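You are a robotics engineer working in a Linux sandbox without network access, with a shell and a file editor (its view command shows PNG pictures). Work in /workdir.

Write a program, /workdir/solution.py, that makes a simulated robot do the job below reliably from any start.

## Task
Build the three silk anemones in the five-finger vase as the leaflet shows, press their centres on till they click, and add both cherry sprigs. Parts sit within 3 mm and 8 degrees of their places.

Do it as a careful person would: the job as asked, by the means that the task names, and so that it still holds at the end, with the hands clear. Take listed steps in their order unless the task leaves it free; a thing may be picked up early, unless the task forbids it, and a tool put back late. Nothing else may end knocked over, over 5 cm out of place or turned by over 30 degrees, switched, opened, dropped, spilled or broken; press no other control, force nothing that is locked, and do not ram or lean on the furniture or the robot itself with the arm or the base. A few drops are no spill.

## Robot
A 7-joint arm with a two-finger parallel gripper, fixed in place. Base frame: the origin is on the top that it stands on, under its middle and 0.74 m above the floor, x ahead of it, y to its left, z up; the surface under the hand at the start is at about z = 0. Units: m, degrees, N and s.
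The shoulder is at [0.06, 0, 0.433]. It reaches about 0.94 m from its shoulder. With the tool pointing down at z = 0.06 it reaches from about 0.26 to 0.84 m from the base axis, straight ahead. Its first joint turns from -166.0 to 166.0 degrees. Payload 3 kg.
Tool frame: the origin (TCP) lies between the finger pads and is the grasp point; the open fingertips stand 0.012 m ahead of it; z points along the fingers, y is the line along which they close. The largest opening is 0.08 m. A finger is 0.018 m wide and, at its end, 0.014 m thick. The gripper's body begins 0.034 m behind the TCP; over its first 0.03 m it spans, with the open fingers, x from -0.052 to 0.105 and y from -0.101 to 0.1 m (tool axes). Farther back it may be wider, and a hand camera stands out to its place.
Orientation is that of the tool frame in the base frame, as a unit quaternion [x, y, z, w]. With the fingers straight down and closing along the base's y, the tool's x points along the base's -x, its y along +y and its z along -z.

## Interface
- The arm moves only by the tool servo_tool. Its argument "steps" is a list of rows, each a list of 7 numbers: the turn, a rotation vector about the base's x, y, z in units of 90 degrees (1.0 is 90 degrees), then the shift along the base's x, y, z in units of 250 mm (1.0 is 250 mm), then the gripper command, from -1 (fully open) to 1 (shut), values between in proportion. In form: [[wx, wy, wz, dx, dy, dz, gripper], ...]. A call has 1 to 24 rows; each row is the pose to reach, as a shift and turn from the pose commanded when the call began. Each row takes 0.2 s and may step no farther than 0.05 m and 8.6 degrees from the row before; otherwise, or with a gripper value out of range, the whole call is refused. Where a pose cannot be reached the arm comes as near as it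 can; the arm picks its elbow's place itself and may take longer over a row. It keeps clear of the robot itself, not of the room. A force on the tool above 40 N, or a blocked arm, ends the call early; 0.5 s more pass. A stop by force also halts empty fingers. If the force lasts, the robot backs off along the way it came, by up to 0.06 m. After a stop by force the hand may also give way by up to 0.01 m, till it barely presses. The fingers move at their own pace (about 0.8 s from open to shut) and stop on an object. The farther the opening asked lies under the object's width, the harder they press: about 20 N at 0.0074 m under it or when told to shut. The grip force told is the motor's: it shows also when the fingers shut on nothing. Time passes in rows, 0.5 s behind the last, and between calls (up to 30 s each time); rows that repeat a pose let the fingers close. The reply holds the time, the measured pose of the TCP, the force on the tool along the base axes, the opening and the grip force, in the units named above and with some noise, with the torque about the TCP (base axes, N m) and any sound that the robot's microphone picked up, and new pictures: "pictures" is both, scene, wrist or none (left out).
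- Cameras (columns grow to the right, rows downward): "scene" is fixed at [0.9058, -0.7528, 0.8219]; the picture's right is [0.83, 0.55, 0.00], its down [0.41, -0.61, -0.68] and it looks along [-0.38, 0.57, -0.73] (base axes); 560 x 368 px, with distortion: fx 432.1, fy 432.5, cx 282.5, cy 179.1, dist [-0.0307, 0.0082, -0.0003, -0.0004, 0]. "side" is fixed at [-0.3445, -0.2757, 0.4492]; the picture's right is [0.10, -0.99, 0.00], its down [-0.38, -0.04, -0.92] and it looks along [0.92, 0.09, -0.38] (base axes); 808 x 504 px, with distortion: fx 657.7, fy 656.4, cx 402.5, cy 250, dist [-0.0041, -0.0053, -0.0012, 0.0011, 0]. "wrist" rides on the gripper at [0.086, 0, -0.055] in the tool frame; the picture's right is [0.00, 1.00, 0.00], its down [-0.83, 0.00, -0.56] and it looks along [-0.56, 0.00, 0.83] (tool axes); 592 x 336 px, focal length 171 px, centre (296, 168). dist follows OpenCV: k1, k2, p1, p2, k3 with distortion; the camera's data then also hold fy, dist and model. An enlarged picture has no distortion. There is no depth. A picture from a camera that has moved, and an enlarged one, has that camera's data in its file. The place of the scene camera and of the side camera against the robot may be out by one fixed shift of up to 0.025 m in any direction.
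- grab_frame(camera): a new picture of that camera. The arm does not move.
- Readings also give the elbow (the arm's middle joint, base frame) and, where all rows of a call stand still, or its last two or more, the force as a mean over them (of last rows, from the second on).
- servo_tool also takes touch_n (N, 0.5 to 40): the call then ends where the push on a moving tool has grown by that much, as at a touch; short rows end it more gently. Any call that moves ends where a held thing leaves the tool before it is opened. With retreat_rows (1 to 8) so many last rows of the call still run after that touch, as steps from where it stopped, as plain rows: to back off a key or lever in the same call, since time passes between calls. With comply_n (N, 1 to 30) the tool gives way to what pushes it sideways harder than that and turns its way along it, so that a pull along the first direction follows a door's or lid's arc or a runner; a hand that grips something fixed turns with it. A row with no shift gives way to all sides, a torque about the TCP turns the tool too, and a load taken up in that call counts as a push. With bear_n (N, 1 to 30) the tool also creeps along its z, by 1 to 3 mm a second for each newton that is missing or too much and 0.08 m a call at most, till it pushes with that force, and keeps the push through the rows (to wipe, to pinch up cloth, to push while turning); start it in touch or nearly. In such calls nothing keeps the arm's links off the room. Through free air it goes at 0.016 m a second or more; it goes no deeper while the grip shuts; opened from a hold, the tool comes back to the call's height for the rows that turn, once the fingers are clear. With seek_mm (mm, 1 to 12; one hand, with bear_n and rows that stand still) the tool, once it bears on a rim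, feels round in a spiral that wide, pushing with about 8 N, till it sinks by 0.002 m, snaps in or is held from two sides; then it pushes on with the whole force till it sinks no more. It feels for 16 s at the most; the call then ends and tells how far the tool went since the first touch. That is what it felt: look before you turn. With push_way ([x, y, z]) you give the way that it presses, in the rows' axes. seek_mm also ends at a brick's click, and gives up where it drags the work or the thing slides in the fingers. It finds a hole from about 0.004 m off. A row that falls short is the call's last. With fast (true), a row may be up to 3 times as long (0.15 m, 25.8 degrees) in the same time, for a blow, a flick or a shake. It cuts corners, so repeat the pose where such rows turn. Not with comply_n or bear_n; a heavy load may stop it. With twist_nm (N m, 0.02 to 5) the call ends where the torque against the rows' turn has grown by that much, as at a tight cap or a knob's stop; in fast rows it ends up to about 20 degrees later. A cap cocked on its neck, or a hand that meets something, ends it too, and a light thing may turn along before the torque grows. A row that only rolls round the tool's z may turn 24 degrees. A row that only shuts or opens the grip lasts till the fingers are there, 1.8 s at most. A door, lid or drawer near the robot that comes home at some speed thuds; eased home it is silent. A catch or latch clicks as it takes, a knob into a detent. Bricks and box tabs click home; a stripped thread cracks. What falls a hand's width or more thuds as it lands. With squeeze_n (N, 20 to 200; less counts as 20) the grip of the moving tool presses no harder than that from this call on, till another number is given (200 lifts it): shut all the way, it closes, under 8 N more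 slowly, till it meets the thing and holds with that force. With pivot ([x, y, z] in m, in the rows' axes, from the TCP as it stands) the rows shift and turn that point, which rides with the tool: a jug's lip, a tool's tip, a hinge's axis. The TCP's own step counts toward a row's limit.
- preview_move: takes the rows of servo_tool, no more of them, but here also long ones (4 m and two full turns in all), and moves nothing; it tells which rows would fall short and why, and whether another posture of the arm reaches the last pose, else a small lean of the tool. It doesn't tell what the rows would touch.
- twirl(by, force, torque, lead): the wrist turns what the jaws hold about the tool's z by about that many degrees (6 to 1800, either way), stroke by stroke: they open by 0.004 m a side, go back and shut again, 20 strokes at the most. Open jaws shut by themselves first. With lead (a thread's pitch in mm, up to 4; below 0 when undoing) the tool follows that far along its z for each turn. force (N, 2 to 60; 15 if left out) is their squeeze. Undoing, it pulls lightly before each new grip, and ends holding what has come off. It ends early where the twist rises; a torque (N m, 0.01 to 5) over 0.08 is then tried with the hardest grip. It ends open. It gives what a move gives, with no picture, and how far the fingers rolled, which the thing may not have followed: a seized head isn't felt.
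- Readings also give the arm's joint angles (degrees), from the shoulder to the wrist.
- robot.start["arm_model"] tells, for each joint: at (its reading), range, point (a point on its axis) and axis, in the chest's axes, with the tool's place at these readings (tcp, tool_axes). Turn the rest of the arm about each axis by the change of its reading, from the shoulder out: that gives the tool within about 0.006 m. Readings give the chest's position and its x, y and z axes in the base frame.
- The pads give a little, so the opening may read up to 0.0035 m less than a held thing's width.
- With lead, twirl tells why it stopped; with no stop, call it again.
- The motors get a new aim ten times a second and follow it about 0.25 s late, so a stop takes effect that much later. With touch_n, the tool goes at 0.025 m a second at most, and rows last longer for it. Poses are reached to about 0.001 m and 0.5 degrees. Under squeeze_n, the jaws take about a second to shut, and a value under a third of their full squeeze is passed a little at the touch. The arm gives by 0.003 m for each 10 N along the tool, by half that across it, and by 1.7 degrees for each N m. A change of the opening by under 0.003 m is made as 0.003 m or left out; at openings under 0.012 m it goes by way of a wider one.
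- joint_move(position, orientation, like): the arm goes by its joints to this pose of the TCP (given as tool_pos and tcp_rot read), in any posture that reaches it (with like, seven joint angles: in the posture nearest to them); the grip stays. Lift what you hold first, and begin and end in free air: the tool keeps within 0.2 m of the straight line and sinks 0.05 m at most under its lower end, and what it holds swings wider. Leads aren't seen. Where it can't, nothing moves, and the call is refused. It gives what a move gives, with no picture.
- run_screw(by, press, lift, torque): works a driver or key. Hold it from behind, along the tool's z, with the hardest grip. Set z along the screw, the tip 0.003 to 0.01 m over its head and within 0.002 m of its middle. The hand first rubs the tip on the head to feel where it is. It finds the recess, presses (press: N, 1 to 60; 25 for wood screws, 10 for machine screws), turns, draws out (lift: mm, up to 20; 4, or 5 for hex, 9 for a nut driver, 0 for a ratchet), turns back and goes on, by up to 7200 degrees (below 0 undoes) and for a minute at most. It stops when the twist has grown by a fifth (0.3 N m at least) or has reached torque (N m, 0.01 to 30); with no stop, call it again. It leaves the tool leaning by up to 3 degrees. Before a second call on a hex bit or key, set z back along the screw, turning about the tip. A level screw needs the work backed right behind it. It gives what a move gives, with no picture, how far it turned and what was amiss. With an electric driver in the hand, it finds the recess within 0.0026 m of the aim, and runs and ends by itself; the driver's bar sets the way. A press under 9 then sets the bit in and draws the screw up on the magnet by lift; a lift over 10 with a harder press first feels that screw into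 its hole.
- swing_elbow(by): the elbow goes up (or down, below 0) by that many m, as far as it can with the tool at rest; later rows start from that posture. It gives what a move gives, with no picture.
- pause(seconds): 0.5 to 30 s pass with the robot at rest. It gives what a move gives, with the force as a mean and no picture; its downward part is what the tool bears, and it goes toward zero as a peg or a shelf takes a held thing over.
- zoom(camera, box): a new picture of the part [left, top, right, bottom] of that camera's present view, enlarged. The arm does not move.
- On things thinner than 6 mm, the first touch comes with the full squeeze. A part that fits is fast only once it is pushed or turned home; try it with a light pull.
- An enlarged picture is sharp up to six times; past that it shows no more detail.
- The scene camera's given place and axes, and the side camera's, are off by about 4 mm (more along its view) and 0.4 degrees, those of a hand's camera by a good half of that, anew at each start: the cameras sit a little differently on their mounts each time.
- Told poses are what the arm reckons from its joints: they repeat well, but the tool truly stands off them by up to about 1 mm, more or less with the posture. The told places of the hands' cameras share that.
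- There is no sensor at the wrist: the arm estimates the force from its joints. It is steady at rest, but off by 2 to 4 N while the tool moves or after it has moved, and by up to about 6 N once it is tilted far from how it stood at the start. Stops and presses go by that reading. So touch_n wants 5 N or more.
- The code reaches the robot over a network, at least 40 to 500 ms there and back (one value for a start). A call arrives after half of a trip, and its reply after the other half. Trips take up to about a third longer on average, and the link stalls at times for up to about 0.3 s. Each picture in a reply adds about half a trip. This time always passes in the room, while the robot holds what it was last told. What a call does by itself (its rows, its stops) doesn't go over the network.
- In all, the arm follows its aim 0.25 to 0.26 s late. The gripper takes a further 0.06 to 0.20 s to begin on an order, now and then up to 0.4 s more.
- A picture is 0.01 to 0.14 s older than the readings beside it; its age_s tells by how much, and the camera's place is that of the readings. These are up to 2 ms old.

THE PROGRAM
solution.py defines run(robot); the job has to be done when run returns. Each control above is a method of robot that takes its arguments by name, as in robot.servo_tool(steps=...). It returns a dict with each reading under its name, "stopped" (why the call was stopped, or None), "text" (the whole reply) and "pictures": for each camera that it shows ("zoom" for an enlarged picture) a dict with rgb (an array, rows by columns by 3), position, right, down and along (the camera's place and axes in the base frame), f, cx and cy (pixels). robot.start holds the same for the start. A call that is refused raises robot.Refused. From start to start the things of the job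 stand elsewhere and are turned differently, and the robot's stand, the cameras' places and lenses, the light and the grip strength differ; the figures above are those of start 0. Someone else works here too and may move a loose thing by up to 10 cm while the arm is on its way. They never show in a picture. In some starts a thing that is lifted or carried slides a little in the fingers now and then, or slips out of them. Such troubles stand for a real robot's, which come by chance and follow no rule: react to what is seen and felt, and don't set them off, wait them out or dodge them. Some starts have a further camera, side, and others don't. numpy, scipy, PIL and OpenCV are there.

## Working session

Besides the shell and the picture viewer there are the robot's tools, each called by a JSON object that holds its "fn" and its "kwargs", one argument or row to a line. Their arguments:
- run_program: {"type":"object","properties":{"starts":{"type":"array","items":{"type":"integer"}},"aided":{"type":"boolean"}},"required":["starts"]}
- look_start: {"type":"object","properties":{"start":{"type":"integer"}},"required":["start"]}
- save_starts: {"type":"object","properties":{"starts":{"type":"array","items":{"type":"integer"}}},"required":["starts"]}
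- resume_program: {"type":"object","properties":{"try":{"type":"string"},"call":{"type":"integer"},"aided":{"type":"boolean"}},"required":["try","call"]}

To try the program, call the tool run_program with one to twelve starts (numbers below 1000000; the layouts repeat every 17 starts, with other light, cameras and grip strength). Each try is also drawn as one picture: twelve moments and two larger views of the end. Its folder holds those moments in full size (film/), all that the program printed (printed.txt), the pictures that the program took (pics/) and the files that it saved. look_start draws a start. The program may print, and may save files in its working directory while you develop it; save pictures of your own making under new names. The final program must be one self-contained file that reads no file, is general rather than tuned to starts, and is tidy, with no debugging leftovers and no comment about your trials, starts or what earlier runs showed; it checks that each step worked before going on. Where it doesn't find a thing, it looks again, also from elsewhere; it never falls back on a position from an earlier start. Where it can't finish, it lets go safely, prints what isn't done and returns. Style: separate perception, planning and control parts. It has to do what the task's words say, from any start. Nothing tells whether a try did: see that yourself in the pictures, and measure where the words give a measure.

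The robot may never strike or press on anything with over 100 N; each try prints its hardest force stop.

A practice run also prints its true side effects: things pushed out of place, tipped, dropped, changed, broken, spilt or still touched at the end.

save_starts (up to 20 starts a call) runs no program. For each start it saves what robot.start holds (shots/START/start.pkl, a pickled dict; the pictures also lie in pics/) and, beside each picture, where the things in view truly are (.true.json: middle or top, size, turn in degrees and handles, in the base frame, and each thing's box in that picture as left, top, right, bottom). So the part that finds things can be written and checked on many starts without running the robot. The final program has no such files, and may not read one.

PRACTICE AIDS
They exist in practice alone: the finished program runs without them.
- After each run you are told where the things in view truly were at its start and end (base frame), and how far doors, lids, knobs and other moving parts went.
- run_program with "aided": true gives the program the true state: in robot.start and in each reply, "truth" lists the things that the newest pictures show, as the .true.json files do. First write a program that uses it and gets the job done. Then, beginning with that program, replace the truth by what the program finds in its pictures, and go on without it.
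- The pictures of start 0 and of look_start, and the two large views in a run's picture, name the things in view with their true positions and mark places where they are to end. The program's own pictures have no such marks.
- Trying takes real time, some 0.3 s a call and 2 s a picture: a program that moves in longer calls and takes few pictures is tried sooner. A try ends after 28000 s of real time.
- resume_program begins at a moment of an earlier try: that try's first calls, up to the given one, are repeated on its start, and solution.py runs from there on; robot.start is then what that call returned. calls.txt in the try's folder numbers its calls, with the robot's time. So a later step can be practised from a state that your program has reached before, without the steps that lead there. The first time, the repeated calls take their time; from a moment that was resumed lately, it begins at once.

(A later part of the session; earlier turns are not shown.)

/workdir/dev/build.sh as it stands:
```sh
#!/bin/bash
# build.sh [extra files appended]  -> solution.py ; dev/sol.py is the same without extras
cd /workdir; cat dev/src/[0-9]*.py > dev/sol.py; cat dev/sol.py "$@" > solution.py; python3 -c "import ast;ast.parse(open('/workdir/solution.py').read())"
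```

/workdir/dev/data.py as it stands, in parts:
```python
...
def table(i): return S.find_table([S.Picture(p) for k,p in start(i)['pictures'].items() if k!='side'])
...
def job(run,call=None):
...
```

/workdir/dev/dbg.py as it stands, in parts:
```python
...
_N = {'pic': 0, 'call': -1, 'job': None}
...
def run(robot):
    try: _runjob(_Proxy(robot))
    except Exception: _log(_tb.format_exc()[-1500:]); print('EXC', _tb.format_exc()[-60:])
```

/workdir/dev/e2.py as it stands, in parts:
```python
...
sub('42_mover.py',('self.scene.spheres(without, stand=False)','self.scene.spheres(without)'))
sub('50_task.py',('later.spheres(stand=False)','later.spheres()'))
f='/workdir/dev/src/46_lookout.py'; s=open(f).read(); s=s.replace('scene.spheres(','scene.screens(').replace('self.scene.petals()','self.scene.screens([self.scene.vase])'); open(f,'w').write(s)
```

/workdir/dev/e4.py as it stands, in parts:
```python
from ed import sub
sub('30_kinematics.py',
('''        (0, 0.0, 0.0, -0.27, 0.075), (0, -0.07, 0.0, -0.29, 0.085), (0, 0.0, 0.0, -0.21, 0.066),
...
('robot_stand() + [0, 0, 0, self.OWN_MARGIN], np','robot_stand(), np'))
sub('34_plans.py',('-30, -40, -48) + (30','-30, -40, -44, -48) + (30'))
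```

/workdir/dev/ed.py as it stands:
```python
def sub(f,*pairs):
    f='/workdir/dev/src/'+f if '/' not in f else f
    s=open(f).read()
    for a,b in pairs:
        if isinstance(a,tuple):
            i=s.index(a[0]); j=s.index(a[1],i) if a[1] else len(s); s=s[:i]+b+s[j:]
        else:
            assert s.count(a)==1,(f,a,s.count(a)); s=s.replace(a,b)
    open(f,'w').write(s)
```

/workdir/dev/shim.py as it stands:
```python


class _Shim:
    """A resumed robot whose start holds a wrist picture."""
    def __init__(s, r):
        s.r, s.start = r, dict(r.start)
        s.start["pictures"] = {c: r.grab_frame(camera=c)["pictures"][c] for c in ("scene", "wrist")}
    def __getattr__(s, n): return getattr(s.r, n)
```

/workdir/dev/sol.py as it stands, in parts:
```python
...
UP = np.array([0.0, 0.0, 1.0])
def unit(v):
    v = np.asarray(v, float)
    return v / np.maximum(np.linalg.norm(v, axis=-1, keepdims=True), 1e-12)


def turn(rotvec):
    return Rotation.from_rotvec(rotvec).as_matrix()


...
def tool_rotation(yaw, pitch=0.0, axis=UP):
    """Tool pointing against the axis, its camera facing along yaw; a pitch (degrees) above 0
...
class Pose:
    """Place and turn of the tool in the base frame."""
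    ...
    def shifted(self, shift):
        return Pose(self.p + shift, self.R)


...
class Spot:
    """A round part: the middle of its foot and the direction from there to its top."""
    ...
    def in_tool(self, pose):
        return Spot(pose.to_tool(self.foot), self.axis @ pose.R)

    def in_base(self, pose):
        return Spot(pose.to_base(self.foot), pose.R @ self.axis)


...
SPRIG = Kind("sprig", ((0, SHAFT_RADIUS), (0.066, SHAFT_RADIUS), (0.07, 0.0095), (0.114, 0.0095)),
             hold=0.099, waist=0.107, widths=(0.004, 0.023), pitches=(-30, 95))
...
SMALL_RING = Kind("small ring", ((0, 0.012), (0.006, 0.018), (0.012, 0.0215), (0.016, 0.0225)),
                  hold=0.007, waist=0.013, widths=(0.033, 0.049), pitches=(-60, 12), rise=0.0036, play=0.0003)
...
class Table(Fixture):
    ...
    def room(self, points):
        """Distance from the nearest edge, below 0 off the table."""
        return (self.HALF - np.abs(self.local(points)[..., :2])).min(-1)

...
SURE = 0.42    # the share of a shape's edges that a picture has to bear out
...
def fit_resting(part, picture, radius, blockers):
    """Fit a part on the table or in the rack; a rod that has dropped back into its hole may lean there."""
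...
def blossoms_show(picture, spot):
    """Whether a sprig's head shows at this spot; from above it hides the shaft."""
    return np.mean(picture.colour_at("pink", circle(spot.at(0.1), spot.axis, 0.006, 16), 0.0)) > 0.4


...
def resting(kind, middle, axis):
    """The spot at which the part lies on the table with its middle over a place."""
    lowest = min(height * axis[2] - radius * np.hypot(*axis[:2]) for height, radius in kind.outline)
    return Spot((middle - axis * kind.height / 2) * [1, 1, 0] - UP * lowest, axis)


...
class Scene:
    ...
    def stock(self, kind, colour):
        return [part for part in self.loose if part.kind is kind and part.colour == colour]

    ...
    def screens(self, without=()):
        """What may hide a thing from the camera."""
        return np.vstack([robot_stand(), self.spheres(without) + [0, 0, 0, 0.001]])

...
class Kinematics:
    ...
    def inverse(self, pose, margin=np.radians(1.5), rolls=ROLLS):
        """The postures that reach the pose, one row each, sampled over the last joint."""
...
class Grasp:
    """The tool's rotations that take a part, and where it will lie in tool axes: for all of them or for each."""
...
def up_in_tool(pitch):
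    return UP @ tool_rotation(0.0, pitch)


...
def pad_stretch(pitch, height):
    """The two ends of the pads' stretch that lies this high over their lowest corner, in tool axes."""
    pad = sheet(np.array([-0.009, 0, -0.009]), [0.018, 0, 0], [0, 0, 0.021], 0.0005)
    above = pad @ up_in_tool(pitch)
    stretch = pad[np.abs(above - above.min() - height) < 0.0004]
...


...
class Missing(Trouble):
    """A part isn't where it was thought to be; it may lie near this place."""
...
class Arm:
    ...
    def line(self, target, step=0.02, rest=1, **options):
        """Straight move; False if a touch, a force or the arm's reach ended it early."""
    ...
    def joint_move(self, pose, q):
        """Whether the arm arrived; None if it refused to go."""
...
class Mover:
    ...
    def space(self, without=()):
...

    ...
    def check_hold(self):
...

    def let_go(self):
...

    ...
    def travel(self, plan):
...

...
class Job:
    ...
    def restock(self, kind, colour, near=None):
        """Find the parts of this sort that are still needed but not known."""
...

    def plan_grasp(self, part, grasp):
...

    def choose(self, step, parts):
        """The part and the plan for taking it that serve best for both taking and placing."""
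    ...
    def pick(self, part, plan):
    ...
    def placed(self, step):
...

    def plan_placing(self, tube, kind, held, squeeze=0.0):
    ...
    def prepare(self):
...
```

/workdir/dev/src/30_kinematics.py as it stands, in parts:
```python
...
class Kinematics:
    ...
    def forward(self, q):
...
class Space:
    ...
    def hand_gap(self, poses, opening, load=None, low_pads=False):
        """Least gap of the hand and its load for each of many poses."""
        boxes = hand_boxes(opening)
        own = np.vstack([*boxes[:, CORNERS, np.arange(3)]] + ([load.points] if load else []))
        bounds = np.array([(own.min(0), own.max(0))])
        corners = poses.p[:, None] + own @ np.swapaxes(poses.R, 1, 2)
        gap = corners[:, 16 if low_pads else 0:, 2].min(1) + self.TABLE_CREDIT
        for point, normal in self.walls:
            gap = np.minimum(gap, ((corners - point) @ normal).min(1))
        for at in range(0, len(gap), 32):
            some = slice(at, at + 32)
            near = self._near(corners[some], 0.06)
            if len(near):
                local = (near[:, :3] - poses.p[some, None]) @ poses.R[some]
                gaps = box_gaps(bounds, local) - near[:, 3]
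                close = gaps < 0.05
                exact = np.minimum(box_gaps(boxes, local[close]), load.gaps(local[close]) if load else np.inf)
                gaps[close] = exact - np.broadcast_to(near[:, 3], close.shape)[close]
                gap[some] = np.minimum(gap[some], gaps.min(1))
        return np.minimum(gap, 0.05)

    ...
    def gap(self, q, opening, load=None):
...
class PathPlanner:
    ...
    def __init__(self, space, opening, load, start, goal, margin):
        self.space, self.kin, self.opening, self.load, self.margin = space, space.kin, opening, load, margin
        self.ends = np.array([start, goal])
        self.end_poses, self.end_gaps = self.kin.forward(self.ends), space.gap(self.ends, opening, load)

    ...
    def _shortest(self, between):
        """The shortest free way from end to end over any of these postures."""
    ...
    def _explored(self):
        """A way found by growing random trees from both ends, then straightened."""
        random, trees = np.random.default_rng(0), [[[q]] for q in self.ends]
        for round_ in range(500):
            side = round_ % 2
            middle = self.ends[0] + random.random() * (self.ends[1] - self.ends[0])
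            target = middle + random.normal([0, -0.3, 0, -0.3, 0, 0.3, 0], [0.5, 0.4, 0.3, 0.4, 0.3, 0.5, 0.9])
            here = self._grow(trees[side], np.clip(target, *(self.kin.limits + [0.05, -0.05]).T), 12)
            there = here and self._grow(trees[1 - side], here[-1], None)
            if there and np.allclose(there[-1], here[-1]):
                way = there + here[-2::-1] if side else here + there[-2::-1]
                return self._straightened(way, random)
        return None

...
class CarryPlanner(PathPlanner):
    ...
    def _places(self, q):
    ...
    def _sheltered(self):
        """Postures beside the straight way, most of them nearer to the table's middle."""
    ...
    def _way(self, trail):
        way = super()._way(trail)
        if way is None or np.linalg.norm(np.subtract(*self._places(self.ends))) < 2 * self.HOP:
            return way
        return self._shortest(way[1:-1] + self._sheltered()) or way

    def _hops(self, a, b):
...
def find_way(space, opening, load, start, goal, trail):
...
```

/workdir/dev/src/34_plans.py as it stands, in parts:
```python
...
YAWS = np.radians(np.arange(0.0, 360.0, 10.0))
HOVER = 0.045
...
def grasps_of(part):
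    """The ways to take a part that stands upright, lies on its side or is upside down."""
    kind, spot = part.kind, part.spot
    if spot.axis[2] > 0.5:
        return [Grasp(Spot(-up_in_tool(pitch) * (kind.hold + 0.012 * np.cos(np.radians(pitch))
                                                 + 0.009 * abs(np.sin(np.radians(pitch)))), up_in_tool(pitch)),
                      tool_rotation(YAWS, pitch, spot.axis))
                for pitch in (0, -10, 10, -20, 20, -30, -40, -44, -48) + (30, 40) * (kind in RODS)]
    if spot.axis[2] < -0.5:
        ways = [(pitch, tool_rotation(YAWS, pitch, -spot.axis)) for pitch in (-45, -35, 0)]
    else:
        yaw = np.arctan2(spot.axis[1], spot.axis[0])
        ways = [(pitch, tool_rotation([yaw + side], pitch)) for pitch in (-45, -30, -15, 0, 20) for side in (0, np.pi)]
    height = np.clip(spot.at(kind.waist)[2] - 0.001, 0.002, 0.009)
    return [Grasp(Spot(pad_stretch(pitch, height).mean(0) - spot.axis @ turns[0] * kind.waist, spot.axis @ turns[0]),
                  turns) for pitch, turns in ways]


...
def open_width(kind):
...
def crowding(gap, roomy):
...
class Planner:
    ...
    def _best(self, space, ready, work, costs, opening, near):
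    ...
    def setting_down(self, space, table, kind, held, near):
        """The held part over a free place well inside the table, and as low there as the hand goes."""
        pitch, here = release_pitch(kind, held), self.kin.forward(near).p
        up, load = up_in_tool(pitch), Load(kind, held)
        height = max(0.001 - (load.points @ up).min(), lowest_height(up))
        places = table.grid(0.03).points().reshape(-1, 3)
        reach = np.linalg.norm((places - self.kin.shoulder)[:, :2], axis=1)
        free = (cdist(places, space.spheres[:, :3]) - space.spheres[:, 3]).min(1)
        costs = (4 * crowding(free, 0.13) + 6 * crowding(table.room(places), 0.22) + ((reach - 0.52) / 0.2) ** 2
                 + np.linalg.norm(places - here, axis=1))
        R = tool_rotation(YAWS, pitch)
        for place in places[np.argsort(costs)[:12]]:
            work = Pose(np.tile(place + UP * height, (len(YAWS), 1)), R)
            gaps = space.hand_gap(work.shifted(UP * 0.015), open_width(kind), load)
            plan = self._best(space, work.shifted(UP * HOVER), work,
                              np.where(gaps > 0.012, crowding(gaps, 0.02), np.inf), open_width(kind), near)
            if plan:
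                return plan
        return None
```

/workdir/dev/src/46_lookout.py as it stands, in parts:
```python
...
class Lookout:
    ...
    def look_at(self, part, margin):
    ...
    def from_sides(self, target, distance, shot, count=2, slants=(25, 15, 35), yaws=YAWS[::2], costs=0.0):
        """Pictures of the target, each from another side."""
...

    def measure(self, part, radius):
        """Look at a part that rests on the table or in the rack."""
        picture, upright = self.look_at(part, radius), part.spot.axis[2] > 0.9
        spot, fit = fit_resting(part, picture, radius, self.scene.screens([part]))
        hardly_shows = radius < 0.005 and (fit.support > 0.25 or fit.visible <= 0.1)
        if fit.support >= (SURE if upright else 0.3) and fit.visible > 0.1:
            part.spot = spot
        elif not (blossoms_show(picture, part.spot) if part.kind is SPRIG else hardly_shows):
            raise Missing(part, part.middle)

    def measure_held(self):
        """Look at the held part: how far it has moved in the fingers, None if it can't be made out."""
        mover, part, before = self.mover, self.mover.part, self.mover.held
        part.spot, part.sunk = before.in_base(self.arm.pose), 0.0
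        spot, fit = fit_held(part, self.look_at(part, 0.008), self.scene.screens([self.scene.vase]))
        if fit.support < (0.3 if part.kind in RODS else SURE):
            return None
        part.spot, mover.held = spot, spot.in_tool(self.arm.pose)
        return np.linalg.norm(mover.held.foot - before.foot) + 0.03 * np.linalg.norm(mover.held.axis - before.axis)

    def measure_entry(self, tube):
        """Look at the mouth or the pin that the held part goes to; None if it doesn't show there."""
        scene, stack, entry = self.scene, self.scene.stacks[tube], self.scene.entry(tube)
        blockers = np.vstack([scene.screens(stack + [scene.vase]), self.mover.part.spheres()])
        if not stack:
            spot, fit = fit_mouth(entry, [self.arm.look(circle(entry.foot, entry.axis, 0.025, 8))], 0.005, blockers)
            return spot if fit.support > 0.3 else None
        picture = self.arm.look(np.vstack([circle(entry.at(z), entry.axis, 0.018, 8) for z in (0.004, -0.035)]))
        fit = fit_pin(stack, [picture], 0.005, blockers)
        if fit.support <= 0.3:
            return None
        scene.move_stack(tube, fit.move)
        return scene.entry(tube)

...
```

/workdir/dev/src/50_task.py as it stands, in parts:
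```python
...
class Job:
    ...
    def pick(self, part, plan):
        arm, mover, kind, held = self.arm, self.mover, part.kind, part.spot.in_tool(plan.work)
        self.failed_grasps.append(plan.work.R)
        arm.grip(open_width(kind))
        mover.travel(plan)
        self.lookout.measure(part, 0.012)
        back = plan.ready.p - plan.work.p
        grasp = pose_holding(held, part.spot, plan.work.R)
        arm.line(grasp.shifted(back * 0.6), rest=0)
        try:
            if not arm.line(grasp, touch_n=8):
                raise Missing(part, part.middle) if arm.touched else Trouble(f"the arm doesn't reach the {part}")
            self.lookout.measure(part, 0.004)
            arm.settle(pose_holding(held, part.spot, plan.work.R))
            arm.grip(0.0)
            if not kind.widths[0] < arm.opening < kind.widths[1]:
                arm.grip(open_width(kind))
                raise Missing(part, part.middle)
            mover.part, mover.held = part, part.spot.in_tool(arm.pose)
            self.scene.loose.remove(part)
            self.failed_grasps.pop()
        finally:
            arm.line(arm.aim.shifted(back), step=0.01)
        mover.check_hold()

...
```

```bash
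cd /workdir/dev && cat src/10_geometry.py | sed -n 1,113p; sed -n 1,140p src/24_fit.py
```

```text
# ======================================================================================
# Geometry
# ======================================================================================

UP = np.array([0.0, 0.0, 1.0])


def unit(v):
    v = np.asarray(v, float)
    return v / np.maximum(np.linalg.norm(v, axis=-1, keepdims=True), 1e-12)


def turn(rotvec):
    return Rotation.from_rotvec(rotvec).as_matrix()


def rotvec_of(matrix):
    return Rotation.from_matrix(matrix).as_rotvec()


def angle_between(a, b):
    """Angle in degrees."""
    return np.degrees(np.arccos(np.clip(np.sum(unit(a) * unit(b), -1), -1.0, 1.0)))


def heading(yaw):
    return np.stack([np.cos(yaw), np.sin(yaw), np.zeros_like(yaw)], -1)


def frame_about(axis):
    """Rotation that takes the base's z to this axis by the shortest way."""
    side = np.cross(UP, axis)
    if np.linalg.norm(side) < 1e-9:
        return np.eye(3) if axis[2] > 0 else np.diag([1.0, -1.0, -1.0])
    return turn(unit(side) * np.radians(angle_between(UP, axis)))


def circle(centre, axis, radius, count=48):
    t = np.arange(count) * 2 * np.pi / count
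    return centre + radius * heading(t) @ frame_about(unit(axis)).T


def segment(a, b, spacing):
    count = max(2, int(np.ceil(np.linalg.norm(np.subtract(b, a)) / spacing)) + 1)
    return np.linspace(a, b, count)


def sheet(corner, edge_a, edge_b, spacing):
    zero = np.zeros(3)
    a, b = segment(zero, edge_a, spacing), segment(zero, edge_b, spacing)
    return (corner + a[:, None] + b[None]).reshape(-1, 3)


def tool_rotation(yaw, pitch=0.0, axis=UP):
    """Tool pointing against the axis, its camera facing along yaw; a pitch (degrees) above 0
    swings the fingers the way the camera faces."""
    yaw, pitch = np.broadcast_arrays(np.asarray(yaw, float), np.radians(pitch))
    spin = turn(yaw.reshape(-1, 1) * UP)
    lean = turn(pitch.reshape(-1, 1) * np.array([0.0, -1.0, 0.0]))
    result = frame_about(axis) @ spin @ np.diag([-1.0, 1.0, -1.0]) @ lean
    return result.reshape(yaw.shape + (3, 3))


@dataclass
class Pose:
    """Place and turn of the tool in the base frame."""
    p: np.ndarray
    R: np.ndarray

    def to_base(self, points):
        return self.p + np.asarray(points) @ self.R.T

    def to_tool(self, points):
        return (np.asarray(points) - self.p) @ self.R

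    def shifted(self, shift):
        return Pose(self.p + shift, self.R)


@dataclass
class Spot:
    """A round part: the middle of its foot and the direction from there to its top."""
    foot: np.ndarray
    axis: np.ndarray

    def at(self, height):
        return self.foot + np.multiply.outer(height, self.axis)

    def in_tool(self, pose):
        return Spot(pose.to_tool(self.foot), self.axis @ pose.R)

    def in_base(self, pose):
        return Spot(pose.to_base(self.foot), pose.R @ self.axis)


@dataclass
class Grid:
    """Square cells over the table's plane; rows run along y and columns along x."""
    low: np.ndarray
    high: np.ndarray
    cell: float

    def points(self, height=0.0):
        x, y = np.meshgrid(*(np.arange(a, b, self.cell) for a, b in zip(self.low, self.high)))
        return np.dstack([x, y, np.full_like(x, height)])

    def place(self, column_row):
        xy = self.low + np.asarray(column_row) * self.cell
        return np.concatenate([xy, np.zeros_like(xy[..., :1])], -1)

    def index(self, points):
        return (np.asarray(points)[..., :2] - self.low) / self.cell


# ======================================================================================
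# Perception: fitting known shapes to the edges in close pictures
# ======================================================================================

SURE = 0.42    # the share of a shape's edges that a picture has to bear out


@dataclass
class Edge:
    """Points on one edge of a thing, in the base frame, with their outward normals in a picture."""
    points: np.ndarray
    normals: np.ndarray
    colour: str = None       # what lies inside it
    darker: bool = False     # whether the inside has to be darker than the outside
    weight: float = 1.0      # the share it has in the fit
    rough: bool = False      # only good for finding the thing, not for measuring it
    beads: bool = False      # a string of beads of the colour, not a step in colour

    def only(self, keep):
        return replace(self, points=self.points[keep], normals=self.normals[keep],
                       weight=self.weight * np.mean(keep) if len(keep) else 0.0)


def loop_edge(picture, points, **traits):
    uv = picture.project(points)
    normals = unit((np.roll(uv, -1, 0) - np.roll(uv, 1, 0))[:, ::-1] * [1, -1])
    return Edge(points, normals * np.sign(np.sum(normals * (uv - uv.mean(0)))), **traits)


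def circle_edge(picture, spot, height, radius, count=40, **traits):
    return loop_edge(picture, circle(spot.at(height), spot.axis, radius, count), **traits)


def outline_edge(picture, spot, outline, count=56, **traits):
    """The silhouette of a convex round shape."""
    points = np.vstack([circle(spot.at(height), spot.axis, radius, 60) for height, radius in outline])
    uv = picture.project(points)
    hull = cv2.convexHull(uv.astype(np.float32), returnPoints=False)[:, 0]
    hull = np.append(hull, hull[0])
    run = np.append(0, np.cumsum(np.linalg.norm(np.diff(uv[hull], axis=0), axis=1)))
    even = np.linspace(0, run[-1], count, endpoint=False)
    return loop_edge(picture, np.stack([np.interp(even, run, points[hull, i]) for i in range(3)], 1), **traits)


def covered(picture, points, spot, outline, grow=0.0004):
    """Which points appear inside the silhouette of a convex round shape."""
    shape = np.vstack([circle(spot.at(height), spot.axis, radius + grow, 24) for height, radius in outline])
    hull = cv2.convexHull(picture.project(shape).astype(np.float32))
    return np.array([cv2.pointPolygonTest(hull, (float(u), float(v)), False) > 0
                     for u, v in picture.project(points)], bool)


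def seen_through(picture, points, spot, height, radius):
    """Which points are seen through a round opening above them."""
    way = picture.eye - points
    middle = spot.at(height)
    crossing = points + way * ((middle - points) @ spot.axis / (way @ spot.axis))[:, None]
    return np.linalg.norm(crossing - middle, axis=1) < radius


def hidden_by(spheres, eye, points):
    """Which points lie behind any of the spheres."""
    if not len(spheres) or not len(points):
        return np.zeros(len(points), bool)
    way, rel = points - eye, spheres[:, :3] - eye
    length = np.linalg.norm(way, axis=1)[:, None]
    along = way @ rel.T / length
    return np.any((np.sum(rel * rel, 1) - along ** 2 < spheres[:, 3] ** 2) & (along < length) & (along > 0), 1)


def contrast(picture, image, uv, normals, span, darker):
    """Strength, 0 to 1, of the step in colour across each place."""
    inner, outer = picture.sample(image, uv - span * normals), picture.sample(image, uv + span * normals)
    step = (outer - inner) / (inner + outer + 16).mean(-1, keepdims=True) * 2
    size = np.maximum(step.mean(-1), 0) if darker else np.sqrt(np.mean(step * step, -1))
    return size * size / (size * size + 0.012)


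def bead_share(picture, edge, uv, blur=0.0):
    """How much of the beads' colour shows round each place."""
    blur = max(blur, 0.0005 * picture.scale(edge.points[0]))
    return picture.sample(cv2.GaussianBlur(picture.colour(edge.colour), (0, 0), blur), uv) * 3


def best_shift(picture, edges, radius):
    """The shift in pixels, within a radius, at which the edges match the picture best."""
    step = max(radius / 14, 0.8)
    shifts = np.mgrid[-14:15, -14:15].reshape(2, -1).T * step
    shifts = shifts[np.linalg.norm(shifts, axis=1) <= radius]
    image = cv2.GaussianBlur(picture.smooth, (0, 0), 0.45 * step)
    score = -0.06 * np.sum(shifts ** 2, 1) / radius ** 2 * sum(edge.weight for edge in edges)
    for edge in edges:
        uv = picture.project(edge.points) + shifts[:, None]
        span = (3.0 if edge.rough else 1.1) * step + 0.5
        strength = contrast(picture, image, uv, edge.normals, span, edge.darker)
        if edge.beads:
            strength = np.minimum(bead_share(picture, edge, uv, 0.45 * step), 1)
        elif edge.colour:
            inner, outer = (picture.sample(picture.colour(edge.colour), uv + side * (span + 1) * edge.normals)
                            for side in (-1, 1))
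            strength *= (0.2 + 0.8 * inner) * (1 - 0.5 * outer)
        score += edge.weight * (strength * picture.inside(uv)).mean(1)
    return shifts[score.argmax()]


def nearest_steps(picture, edge, radius):
    """Where the edge lies in the picture, looking along each normal, and how strong it is there."""
    uv = picture.project(edge.points)
    offsets = np.arange(-radius - 1.5, radius + 1.6, 0.5)
    across = uv[:, None] + offsets[:, None] * edge.normals[:, None]
    profile = picture.sample(picture.smooth, across)
    step = profile[:, 4:] - profile[:, :-4]
    size = np.maximum(step.mean(-1), 0) if edge.darker else np.linalg.norm(step, axis=-1)
    if edge.beads:
        size = bead_share(picture, edge, across[:, 2:-2])
    offsets = offsets[2:-2]
    best = 1 + (size * np.exp(-0.5 * (offsets / radius) ** 2))[:, 1:-1].argmax(1)
    before, peak, after = (size[np.arange(len(uv)), best + i] for i in (-1, 0, 1))
    nudge = 0.5 * (before - after) / np.minimum(before - 2 * peak + after, -1e-6)
    found = uv + (offsets[best] + 0.5 * np.clip(nudge, -1.5, 1.5))[:, None] * edge.normals
    if edge.beads:
        return found, np.minimum(peak, 1) * (np.abs(nudge) < 1.5)
    strength = contrast(picture, picture.smooth, found, edge.normals, 1.5, edge.darker) * (np.abs(nudge) < 1.5)
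    if edge.colour:
        strength *= 0.15 + 0.85 * picture.sample(picture.colour(edge.colour), found - 2.5 * edge.normals)
    return found, strength


class Fit:
    """Moves a shape, within what is known of it beforehand, till its edges lie on the pictures'.

    edges_of(picture, move) gives the edges of the shape after the rigid move (a Pose). The shape
    may shift along and turn about the axes of `frame` by about `spread` (three lengths, three
    angles in degrees); with camera_spread the hand camera's mounting error is fitted as well.
    """

    def __init__(self, edges_of, pictures, frame, spread, camera_spread=np.zeros(6), blockers=()):
        self.edges_of, self.pictures, self.frame, self.blockers = edges_of, pictures, frame, blockers
```

```bash
cd /workdir/dev && python3 - <<'E'
from ed import sub
sub('46_lookout.py',
(('''    def measure(self, part, radius):''','''    def measure_held(self):'''),
'''    def measure(self, part, radius):
        """Look at a part that rests on the table or in the rack; whether it is there, as far as that shows."""
        picture, upright = self.look_at(part, radius), part.spot.axis[2] > 0.9
        spot, fit = fit_resting(part, picture, radius, self.scene.screens([part]))
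        if fit.support >= (SURE if upright else 0.3) and fit.visible > 0.1:
            part.spot = spot
            return True
        if part.kind is SPRIG:
            return blossoms_show(picture, part.spot)
        return radius < 0.005 and (fit.support > 0.25 or fit.visible <= 0.1)

    def confirm(self, part):
        """Measure a part from two sides on which nothing hides it."""
        shown = self.from_sides(part.middle, 0.15 + part.kind.height / 2, lambda: self.measure(part, 0.012))
        if not (shown and all(shown)):
            raise Missing(part, part.middle)

'''),
('''            return spot if fit.support > 0.3 else None
''','''            return entry if fit.visible < 0.1 else spot if fit.support > 0.3 else None
'''),
('''"""Look at the mouth or the pin that the held part goes to; None if it doesn't show there."""''',
 '''"""Look at the mouth or the pin that the held part goes to; None if its place shows without it."""'''))
sub('50_task.py',
('''        self.lookout.measure(part, 0.012)
        back''','''        in_sight = self.lookout.measure(part, 0.012)
        if not in_sight:
            self.lookout.confirm(part)
            mover.travel(plan)
        back'''),
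('''            self.lookout.measure(part, 0.004)
''','''            if not self.lookout.measure(part, 0.004) and in_sight:
                raise Missing(part, part.middle)
'''))
sub('34_plans.py',
('''    if spot.axis[2] < -0.5:
        ways = [(pitch, tool_rotation(YAWS, pitch, -spot.axis)) for pitch in (-45, -35, 0)]
''','''    if spot.axis[2] < -0.999:
        ways = [(pitch, tool_rotation(YAWS, pitch)) for pitch in (-45, -35, 0)]
'''),
('''        ways = [(pitch, tool_rotation([yaw + side], pitch)) for pitch in (-45, -30, -15, 0, 20) for side in (0, np.pi)]
''','''        ways = [(pitch, tool_rotation([yaw + side], pitch))
                for pitch in (-45, -50, -38, -30, -15, 0, 20) for side in (0, np.pi)]
'''),
('''            gaps = space.hand_gap(work.shifted(UP * 0.015), open_width(kind), load)
            plan = self._best(space, work.shifted(UP * HOVER), work,
                              np.where(gaps > 0.012, crowding(gaps, 0.02), np.inf), open_width(kind), near)
''','''            gaps = space.hand_gap(work.shifted(UP * 0.015), open_width(kind), load)
            # A part that lies with its top towards the robot is the easiest to take again.
            away = R @ held.axis @ unit((place - self.kin.shoulder) * [1, 1, 0])
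            plan = self._best(space, work.shifted(UP * HOVER), work,
                              np.where(gaps > 0.012, crowding(gaps, 0.02) + 2 * (1 + away), np.inf),
                              open_width(kind), near)
'''))
sub('30_kinematics.py',
('''        gap = corners[:, 16 if low_pads else 0:, 2].min(1) + self.TABLE_CREDIT
''','''        gap = corners[:, 16 if low_pads else 0:, 2].min(1) + self.TABLE_CREDIT
        gap[corners[..., 2].min(1) < -0.001] = -np.inf
'''))
E
grep -n "low_pads\|hand_gap" src/*.py
```

```text
src/30_kinematics.py:204:    def hand_gap(self, poses, opening, load=None, low_pads=False):
src/30_kinematics.py:210:        gap = corners[:, 16 if low_pads else 0:, 2].min(1) + self.TABLE_CREDIT
src/30_kinematics.py:246:        return np.minimum(self.arm_gap(q, opening), self.hand_gap(self.kin.forward(q), opening, load))
src/34_plans.py:147:        costs = np.where(space.hand_gap(poses, opening, load) > 0.02, 0.0, np.inf)
src/34_plans.py:161:        free = (space.hand_gap(poses, opening, load) > 0.02) & (sight > 0)
src/34_plans.py:170:        gaps = np.min([space.hand_gap(work.shifted(back * HOVER * share), opening, low_pads=True)
src/34_plans.py:202:            return space.hand_gap(level.shifted(-entry.axis * deep), opening)
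src/34_plans.py:203:        gaps = np.min([space.hand_gap(poses, width, load) for poses in (ready, level.shifted(entry.axis * wait))]
src/34_plans.py:223:            gaps = np.minimum(space.hand_gap(ready, 0.0), space.hand_gap(work, 0.0))
src/34_plans.py:243:            gaps = space.hand_gap(work.shifted(UP * 0.015), open_width(kind), load)
```

```bash
cd /workdir/dev && python3 - <<'E'
from ed import sub
sub('30_kinematics.py',
('''        gap = corners[:, 16 if low_pads else 0:, 2].min(1) + self.TABLE_CREDIT
        gap[corners[..., 2].min(1) < -0.001] = -np.inf
''','''        gap = corners[..., 2].min(1) + self.TABLE_CREDIT
        if low_pads:    # they may go right down to the table
            gap = np.where(gap > self.TABLE_CREDIT - 0.001, corners[:, 16:, 2].min(1) + self.TABLE_CREDIT, 0.0)
'''))
sub('34_plans.py',('(-45, -50, -38,','(-45, -48, -38,'))
E
./build.sh dev/dbg.py
cat > hz.py <<'E'
"""edge hazard of planned carries"""
from data import *
import sys,time
np.set_printoptions(precision=2,suppress=True,linewidth=200)
seen=set(); tot=[]
for d in sorted(glob.glob('/workdir/runs/0[56]*_start*'))[::-1]:
    r=d.split('/')[-1]; lay=int(r.split('start')[1])%17
    st=sorted(glob.glob(d+'/state*.pkl'))
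    if lay in seen or len(st)!=17 or lay%2!=int(sys.argv[1]): continue
    seen.add(lay); out=[]; t0=time.process_time()
    for f in st:
        j=job(r,int(f[-8:-4])); sc=j.scene; step=next(s for s in S.STEPS if not j.placed(s))
        part,plan=j.choose(step,sc.stock(step.kind,step.colour))
        if not plan: out.append('  x  '); continue
        held=part.spot.in_tool(plan.work); sc.loose.remove(part); j.arm.q=plan.q; j.mover.part,j.mover.held=part,held
        p=j.plan_placing(step.tube,step.kind,held,0.002); sp=j.mover.space()
        way=p and S.find_way(sp,np.mean(part.kind.widths),j.mover.load,plan.q,p.q,[])
        if not way: out.append('  -  '); continue
        t=j.mover.kin.forward(np.array([plan.q]+way)); x=t.p+t.R@held.foot
        h=np.exp(-np.maximum(sc.table.room(x),0)/(0.025+0.2*x[:,2])); run=np.linalg.norm(np.diff(x,axis=0),axis=1)
        out.append('%2d/%2d'%(min(99,h.max()*100),(run*(h[1:]+h[:-1])/2).sum()*100)); tot.append((h.mean(),(run*(h[1:]+h[:-1])/2).sum(),run.sum()))
    print('%2d'%lay,*out,'%.0fs'%(time.process_time()-t0),flush=True)
print(np.mean(tot,0)*100)
E
python3 hz.py 0 > o0.txt & python3 hz.py 1 > o1.txt; wait; cat o0.txt o1.txt | sort -n
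```

```text
Still running in the background as job /tmp/bash_jobs.1000/dd12fd72379d (pid 16287).
```

```bash
cat /tmp/bash_jobs.1000/dd12fd72379d/stdout
```

```text
 0  1/ 0  1/ 0  1/ 0  1/ 0  3/ 0  1/ 0  1/ 0  3/ 0  1/ 0  1/ 0  6/ 1  1/ 0  5/ 1  3/ 0   x    0/ 0  4/ 0 62s
[ 3.41  1.31 38.01]
[ 3.77  1.37 39.33]
 1  0/ 0  0/ 0  0/ 0  2/ 0  2/ 0  0/ 0  1/ 0  2/ 0  3/ 0  8/ 1  3/ 0  4/ 1  3/ 0  2/ 0  0/ 0  0/ 0  2/ 0 47s
 2  5/ 0 30/ 4  0/ 0 61/ 5 14/ 3 14/ 3 60/ 4  1/ 0 13/ 1 62/ 6  8/ 0 14/ 2 62/ 9  7/ 1 13/ 4 16/ 1  2/ 0 62s
 3  0/ 0  0/ 0  1/ 0  5/ 0  5/ 1  1/ 0  0/ 0  6/ 1  2/ 0  0/ 0  6/ 0  3/ 0  7/ 1  7/ 2  2/ 0  0/ 0  2/ 0 64s
 4  0/ 0  0/ 0  0/ 0  2/ 0  2/ 0  3/ 0  3/ 0  3/ 0  0/ 0  2/ 0  2/ 0  6/ 0  5/ 0  2/ 0  7/ 2  0/ 0  0/ 0 64s
 5  1/ 0  3/ 1  0/ 0 11/ 0  6/ 0  6/ 2 11/ 1 17/ 2  2/ 0 82/ 9 99/19  2/ 0 12/ 1  0/ 0 11/ 2  1/ 0  0/ 0 59s
 6  2/ 0 18/ 2  1/ 0 46/ 4  5/ 1 10/ 0 46/ 6  1/ 0 10/ 1 49/ 5  1/ 0 12/ 2 48/ 5  4/ 1 11/ 1  9/ 1  1/ 0 60s
 7  1/ 0  0/ 0  0/ 0  2/ 0 11/ 3  7/ 1  6/ 1  1/ 0  2/ 0 10/ 1  1/ 0  3/ 1  5/ 1  3/ 0  2/ 0  1/ 0  1/ 0 71s
 8  0/ 0  0/ 0  0/ 0  7/ 1  5/ 1  8/ 2 11/ 3  9/ 1  3/ 0  8/ 2 11/ 0  6/ 1 13/ 2  7/ 1  9/ 2  1/ 0  0/ 0 64s
 9  1/ 0  2/ 0  0/ 0  5/ 1  4/ 0  3/ 0  3/ 0  7/ 1  3/ 0  3/ 0  1/ 0 12/ 3 11/ 3 12/ 3  3/ 0  0/ 0  0/ 0 65s
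10  3/ 0  4/ 0  3/ 0 11/ 1  9/ 1 20/ 5 11/ 0  7/ 0 12/ 1 11/ 0 13/ 2 17/ 1 13/ 2  8/ 0 12/ 0  3/ 0  2/ 0 59s
11  1/ 0  8/ 2  1/ 0 21/ 6 13/ 1  7/ 1  7/ 1  4/ 0  7/ 1  9/ 2  4/ 0 27/ 5  7/ 0  4/ 0 30/ 5  1/ 0  1/ 0 64s
12  1/ 0  1/ 0  1/ 0  4/ 0 11/ 1  1/ 0  3/ 0  6/ 0  1/ 0 19/ 1  6/ 1  2/ 0  8/ 0  8/ 1  5/ 1  0/ 0  3/ 0 71s
13  1/ 0  6/ 1  4/ 0 27/ 4 17/ 2  8/ 1  5/ 0  0/ 0  5/ 1 14/ 2  1/ 0  2/ 0  9/ 2  1/ 0  8/ 1  0/ 0  1/ 0 65s
14  1/ 0  0/ 0  1/ 0 19/ 1  1/ 0  4/ 1 14/ 1  4/ 0  2/ 0  8/ 2 13/ 1  4/ 0  3/ 0  1/ 0  4/ 0  0/ 0  0/ 0 67s
15  1/ 0 15/ 1  0/ 0 38/ 3 23/ 2  8/ 1 37/ 3  1/ 0 16/ 1 40/ 4  1/ 0 13/ 2 39/ 5  3/ 0  8/ 0 12/ 1  0/ 0 55s
16  1/ 0  1/ 0  1/ 0  5/ 0  3/ 0  6/ 1  5/ 0  3/ 0  6/ 0 19/ 6  3/ 0 35/ 5  8/ 1 27/ 5 29/ 4  1/ 0  1/ 0 64s
```

```bash
cd /workdir/dev && python3 - <<'E'
from ed import sub
sub('30_kinematics.py',
('''        return self._shortest(way[1:-1] + self._sheltered()) or way
''','''        way, random = self._shortest(way[1:-1] + self._sheltered()) or way, np.random.default_rng(0)
        for _ in range(4):
            q = np.concatenate([np.linspace(a, b, 10) for a, b in zip(way, way[1:])])
            hazard = self.space.hazard(self._places(q))
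            if hazard.max() < hazard[[0, -1]].max() + 0.15:
                break
            beside = q[random.choice(len(q), 80, p=hazard / hazard.sum())] + random.normal(0, 0.12, (80, 7))
            way = self._shortest(way[1:-1] + list(np.clip(beside, *self.limits))) or way
        return way
'''),
('''        self.ends = np.array([start, goal])
''','''        self.ends, self.limits = np.array([start, goal]), (self.kin.limits + [0.05, -0.05]).T
'''),
('''np.clip(target, *(self.kin.limits + [0.05, -0.05]).T), 12)''','''np.clip(target, *self.limits), 12)'''))
E
./build.sh dev/dbg.py; time python3 t.py
```

```text
[13. 77. 12. 55. 40. 45. 76.]
[38. 51.  5. 71. 12. 83. 52.]
[0.781 0.329 0.042] room 0.057 haz 0.19 [13. 77. 12. 55. 40. 45. 76.]
[0.791 0.328 0.066] room 0.049 haz 0.29 [10. 76. 14. 54. 45. 48. 78.]
[0.802 0.326 0.094] room 0.039 haz 0.42 [ 7. 76. 16. 53. 49. 50. 81.]
[0.815 0.322 0.124] room 0.028 haz 0.59 [ 4. 75. 18. 53. 54. 52. 83.]
[0.797 0.355 0.141] room 0.064 haz 0.32 [ 8. 71. 16. 55. 50. 52. 78.]
[0.778 0.386 0.159] room 0.099 haz 0.20 [12. 67. 14. 58. 46. 53. 73.]
[0.76  0.413 0.178] room 0.132 haz 0.14 [16. 64. 12. 61. 42. 53. 69.]
[0.74  0.438 0.198] room 0.163 haz 0.11 [20. 60. 10. 63. 38. 53. 64.]
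[0.721 0.46  0.22 ] room 0.192 haz 0.10 [24. 56.  8. 66. 34. 53. 59.]
[0.701 0.48  0.243] room 0.220 haz 0.09 [28. 52.  6. 69. 30. 53. 54.]
[0.663 0.489 0.229] room 0.254 haz 0.08 [30. 52.  6. 69. 26. 59. 53.]
[0.625 0.493 0.216] room 0.283 haz 0.09 [32. 52.  6. 70. 22. 65. 53.]
[0.588 0.491 0.205] room 0.307 haz 0.11 [34. 52.  6. 70. 19. 71. 53.]
[0.554 0.485 0.197] room 0.326 haz 0.17 [36. 51.  5. 71. 15. 77. 52.]
[0.523 0.475 0.192] room 0.341 haz 0.25 [38. 51.  5. 71. 12. 83. 52.]
Vase(middle=array([0.572, 0.39 , 0.   ]), yaw=np.float64(2.2904550710333047)) [('centre', array([0.213, 0.286, 0.   ])), ('centre', array([0.243, 0.308, 0.   ])), ('white small ring', array([0.337, 0.278, 0.   ])), ('centre', array([ 0.324, -0.089,  0.   ])), ('sprig', array([0.33 , 0.171, 0.006])), ('sprig', array([0.254, 0.127, 0.006]))]
real	0m6.203s
user	0m6.267s
sys	0m0.120s
```

```bash
cd /workdir && for f in runs/0[3-6]*/log.txt; do awk -v f=$(dirname $f | cut -d/ -f2) '/\] pick .*ring.*pitch (1[0-9][0-9]|-1[0-9][0-9])/{s=$0; sub(/ cost.*/,"",s); n=1; next} n&&/pick ->/{w=$5} n&&/left the tool|FALLEN|!! pick|askew/{print f, s, "w",w, "=>", substr($0,1,110); n=0}' $f; done | cut -c1-220
```

```text
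047_start89 [312] pick blue small ring [812.1  -11.03  16.  ] pitch 135 w 41.6 => [325]    ~ stopped: the held thing left the tool; the commanded pose is now the measured one F [ 1.6 -1.5  3.1
047_start89 [334] pick blue small ring [801.92 -25.06  16.  ] pitch 135 w 43.2 => [362] FALLEN small ring (array([701.46, -37.1 ,   8.  ]), array([0., 0., 1.])) 0.97
054_start106 [283] pick red large ring [353.26 123.85  18.  ] pitch 135 w 56.1 => [314] FALLEN large ring (array([644.82, -79.66,   9.  ]), array([0., 0., 1.])) 0.93
063_start141 [446] pick blue small ring [811.15 295.81  16.  ] pitch 135 w 43.2 => [462]    ~ stopped: the held thing left the tool; the commanded pose is now the measured one F [-0.1  1.3  2. 
```

```bash
cd /workdir && ls runs/047_start89 | grep state | tr '\n' ' '; sed -n '310,314p' runs/047_start89/calls.txt; grep "do_step" runs/047_start89/log.txt | sed -n 7,13p; grep -n "def _prep" -A14 dev/res.py | head -0; ls dev/*.py | tr '\n' ' '
```

```text
state0026.pkl state0051.pkl state0075.pkl state0103.pkl state0133.pkl state0160.pkl state0191.pkl state0217.pkl state0242.pkl state0268.pkl state0293.pkl state0390.pkl state0497.pkl state0529.pkl state0559.pkl state0592.pkl state0620.pkl 310 435.6 s zoom
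311 438.2 s joint_move
312 438.3 s zoom
313 441.0 s servo_tool
314 442.8 s joint_move
[191] do_step 0 large ring red cpu 44
[217] do_step 4 large ring blue cpu 46
[242] do_step 2 large ring white cpu 51
[268] do_step 0 small ring red cpu 53
[293] do_step 4 small ring blue cpu 58
[390] do_step 2 small ring white cpu 73
[497] do_step 0 centre dark cpu 111
dev/a.py dev/ba1.py dev/base.py dev/carry.py dev/cen.py dev/data.py dev/dbg.py dev/e.py dev/e1.py dev/e2.py dev/e3.py dev/e4.py dev/ed.py dev/exp.py dev/exp_drop.py dev/f.py dev/fake.py dev/fal.py dev/fol.py dev/geo.py dev/held.py dev/hold95.py dev/hz.py dev/kin.py dev/mc.py dev/mc3.py dev/meas.py dev/mkres.py dev/mont.py dev/ortho.py dev/pin.py dev/rep.py dev/res.py dev/rods.py dev/shim.py dev/slides.py dev/sol.py dev/sp.py dev/sp2.py dev/sp3.py dev/spr.py dev/spr2.py dev/stuck.py dev/t.py dev/t1.py dev/t2.py dev/t3.py dev/t_surv.py dev/t_survey.py dev/truth.py dev/x1.py 
```

```bash
cd /workdir/dev && cat > x2.py <<'E'

def _exp(robot):
    j = Job(_Shim(robot)); j.prepare(); sc, arm, mv = j.scene, j.arm, j.mover
    part = sc.stock(SMALL_RING, 'blue')[0]; part.spot = resting(SMALL_RING, np.array([0.8121, -0.011, 0]), -UP)
    for pitch, dx, dz in _VAR:
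        if part is None or part.spot.axis[2] > -0.9: print('no longer upside down'); return
        turns = tool_rotation(YAWS, pitch); h = 0.002 - dz
        e = np.cross([0, 1, 0], up_in_tool(pitch))
        g = Grasp(Spot(pad_stretch(pitch, h).mean(0) + e * dx - part.spot.axis @ turns[0] * part.kind.waist, part.spot.axis @ turns[0]), turns)
        j.failed_grasps = []
        plan = j.plan_grasp(part, g); ws = []
        try:
            j.pick(part, plan); ws.append(arm.opening); base = arm.aim; q0 = arm.q
            j.lookout.look_at(replace(part, spot=mv.held.in_base(arm.pose)), 0.02)
            for rv in ([0, 0, 30], [0, 0, -30], [0, 0, 0], plan.work.R[:, 1] * -35, [0, 0, 0], plan.work.R[:, 0] * 15, [0, 0, 0]):
                pose = Pose(base.p + UP * 0.01, turn(np.radians(rv)) @ base.R)
                q = mv.kin.inverse(pose)
                if len(q): arm.joint_move(pose, q[np.abs(q - arm.q).max(1).argmin()])
                ws.append(arm.opening); mv.check_hold()
            j.lookout.look_at(replace(part, spot=mv.held.in_base(arm.pose)), 0.02)
            arm.line(plan.work.shifted(UP * 0.002), touch_n=6); near = part.middle; mv.let_go(); arm.line(plan.ready); res = 'held'
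            sc.loose.append(part)
        except Missing as m:
            res, near = 'LOST', m.near
            if part in sc.loose: sc.loose.remove(part)
            j.restock(SMALL_RING, 'blue', near); part = (sc.stock(SMALL_RING, 'blue') + [None])[0]
        print(pitch, dx, dz, res, np.round(np.array(ws) * 1e3, 1), _N['pic'])
_VAR = [(0, 0, 0), (-45, 0, -0.0008), (-45, 0.002, -0.0008), (-45, -0.002, -0.0008), (-45, 0, 0), (-45, 0.002, 0), (-45, -0.002, 0), (-45, 0, 0.0007), (0, 0, 0.0007)]
_runjob = _exp
E
python3 mkres.py 047_start89 293 9 dev/x2.py
```

```text
(no output)
```

{"fn": "resume_program", "kwargs": {
  "try": "047_start89",
  "call": 312,
  "aided": true
}}

```text
start 89: the program ran to its end; ended at 695 s after 201 calls; force stops 0; side effects: none; picture: runs/064_start89/film.png
truly, at the start (base frame, m): five-finger vase middle [0.524, 0.069, 0.04], turned -89.0 degrees; short flower stem middle [0.234, 0.014, 0.065], turned 0.0 degrees; calyx middle [0.334, 0.136, 0.005], turned -132.0 degrees; large petal ring middle [0.53, -0.134, 0.009], turned 62.0 degrees; small petal ring middle [0.797, 0.07, 0.008], turned -19.0 degrees; long flower stem middle [0.366, 0.014, 0.083], turned 0.0 degrees; calyx middle [0.401, -0.047, 0.005], turned 44.0 degrees; large petal ring middle [0.741, -0.072, 0.009], turned -73.0 degrees; small petal ring middle [0.635, -0.186, 0.008], turned -16.0 degrees; short flower stem middle [0.278, 0.014, 0.065], turned 0.0 degrees; calyx middle [0.242, -0.127, 0.005], turned 87.0 degrees; large petal ring middle [0.884, -0.168, 0.009], turned -155.0 degrees; small petal ring middle [0.866, 0.02, 0.008], turned -88.0 degrees; cherry blossom sprig middle [0.41, 0.014, 0.063], turned 0.0 degrees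; cherry blossom sprig middle [0.322, 0.014, 0.063], turned 0.0 degrees; flower centre middle [0.391, -0.098, 0.01], turned 17.0 degrees
truly, at the end (base frame, m): five-finger vase middle [0.524, 0.069, 0.04], turned -89.0 degrees; short flower stem middle [0.523, 0.162, 0.106], turned -28.0 degrees; large petal ring middle [0.525, -0.038, 0.155], turned 51.0 degrees; small petal ring middle [0.525, -0.039, 0.158], turned -46.0 degrees; long flower stem middle [0.524, 0.069, 0.126], turned -16.0 degrees; calyx middle [0.524, 0.069, 0.182], turned -26.0 degrees; large petal ring middle [0.523, 0.07, 0.196], turned -63.0 degrees; small petal ring middle [0.635, -0.186, 0.008], turned -16.0 degrees; short flower stem middle [0.525, -0.023, 0.106], turned 8.0 degrees; calyx middle [0.523, 0.173, 0.142], turned 120.0 degrees; large petal ring middle [0.524, 0.177, 0.156], turned -96.0 degrees; small petal ring middle [0.779, -0.042, 0.008], turned 39.0 degrees; cherry blossom sprig middle [0.41, 0.014, 0.063], turned 0.0 degrees; cherry blossom sprig middle [0.322, 0.014, 0.063], turned 0.0 degrees; flower centre middle [0.391, -0.098, 0.01], turned 17.0 degrees; flower centre middle [0.275, -0.079, 0.01], turned 143.0 degrees
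0 0 0 LOST [44.2  0. ] 7
-45 0 -0.0008 held [42.6 42.6 42.6 42.6 42.6 42.6 42.6 42.6] 11
-45 0.002 -0.0008 held [42.9 42.9 42.9 42.9 42.9 42.9 42.9 42.9] 15
-45 -0.002 -0.0008 LOST [42.6 42.6 42.6 42.6 42.2  0. ] 22
-45 0 0 held [43.2 43.2 43.2 43.2 43.2 43.2 43.2 43.2] 26
-45 0.002 0 held [42.2 42.2 42.2 42.2 42.2 42.2 42.2 42.2] 30
-45 -0.002 0 held [43.6 43.6 43.6 43.6 43.6 43.6 43.6 43.6] 34
-45 0 0.0007 held [43.2 43.2 43.2 42.9 42.9 42.9 42.9 42.9] 38
0 0 0.0007 held [44.2 44.2 44.2 44.2 44.2 44.2 44.2 44.2] 42
```

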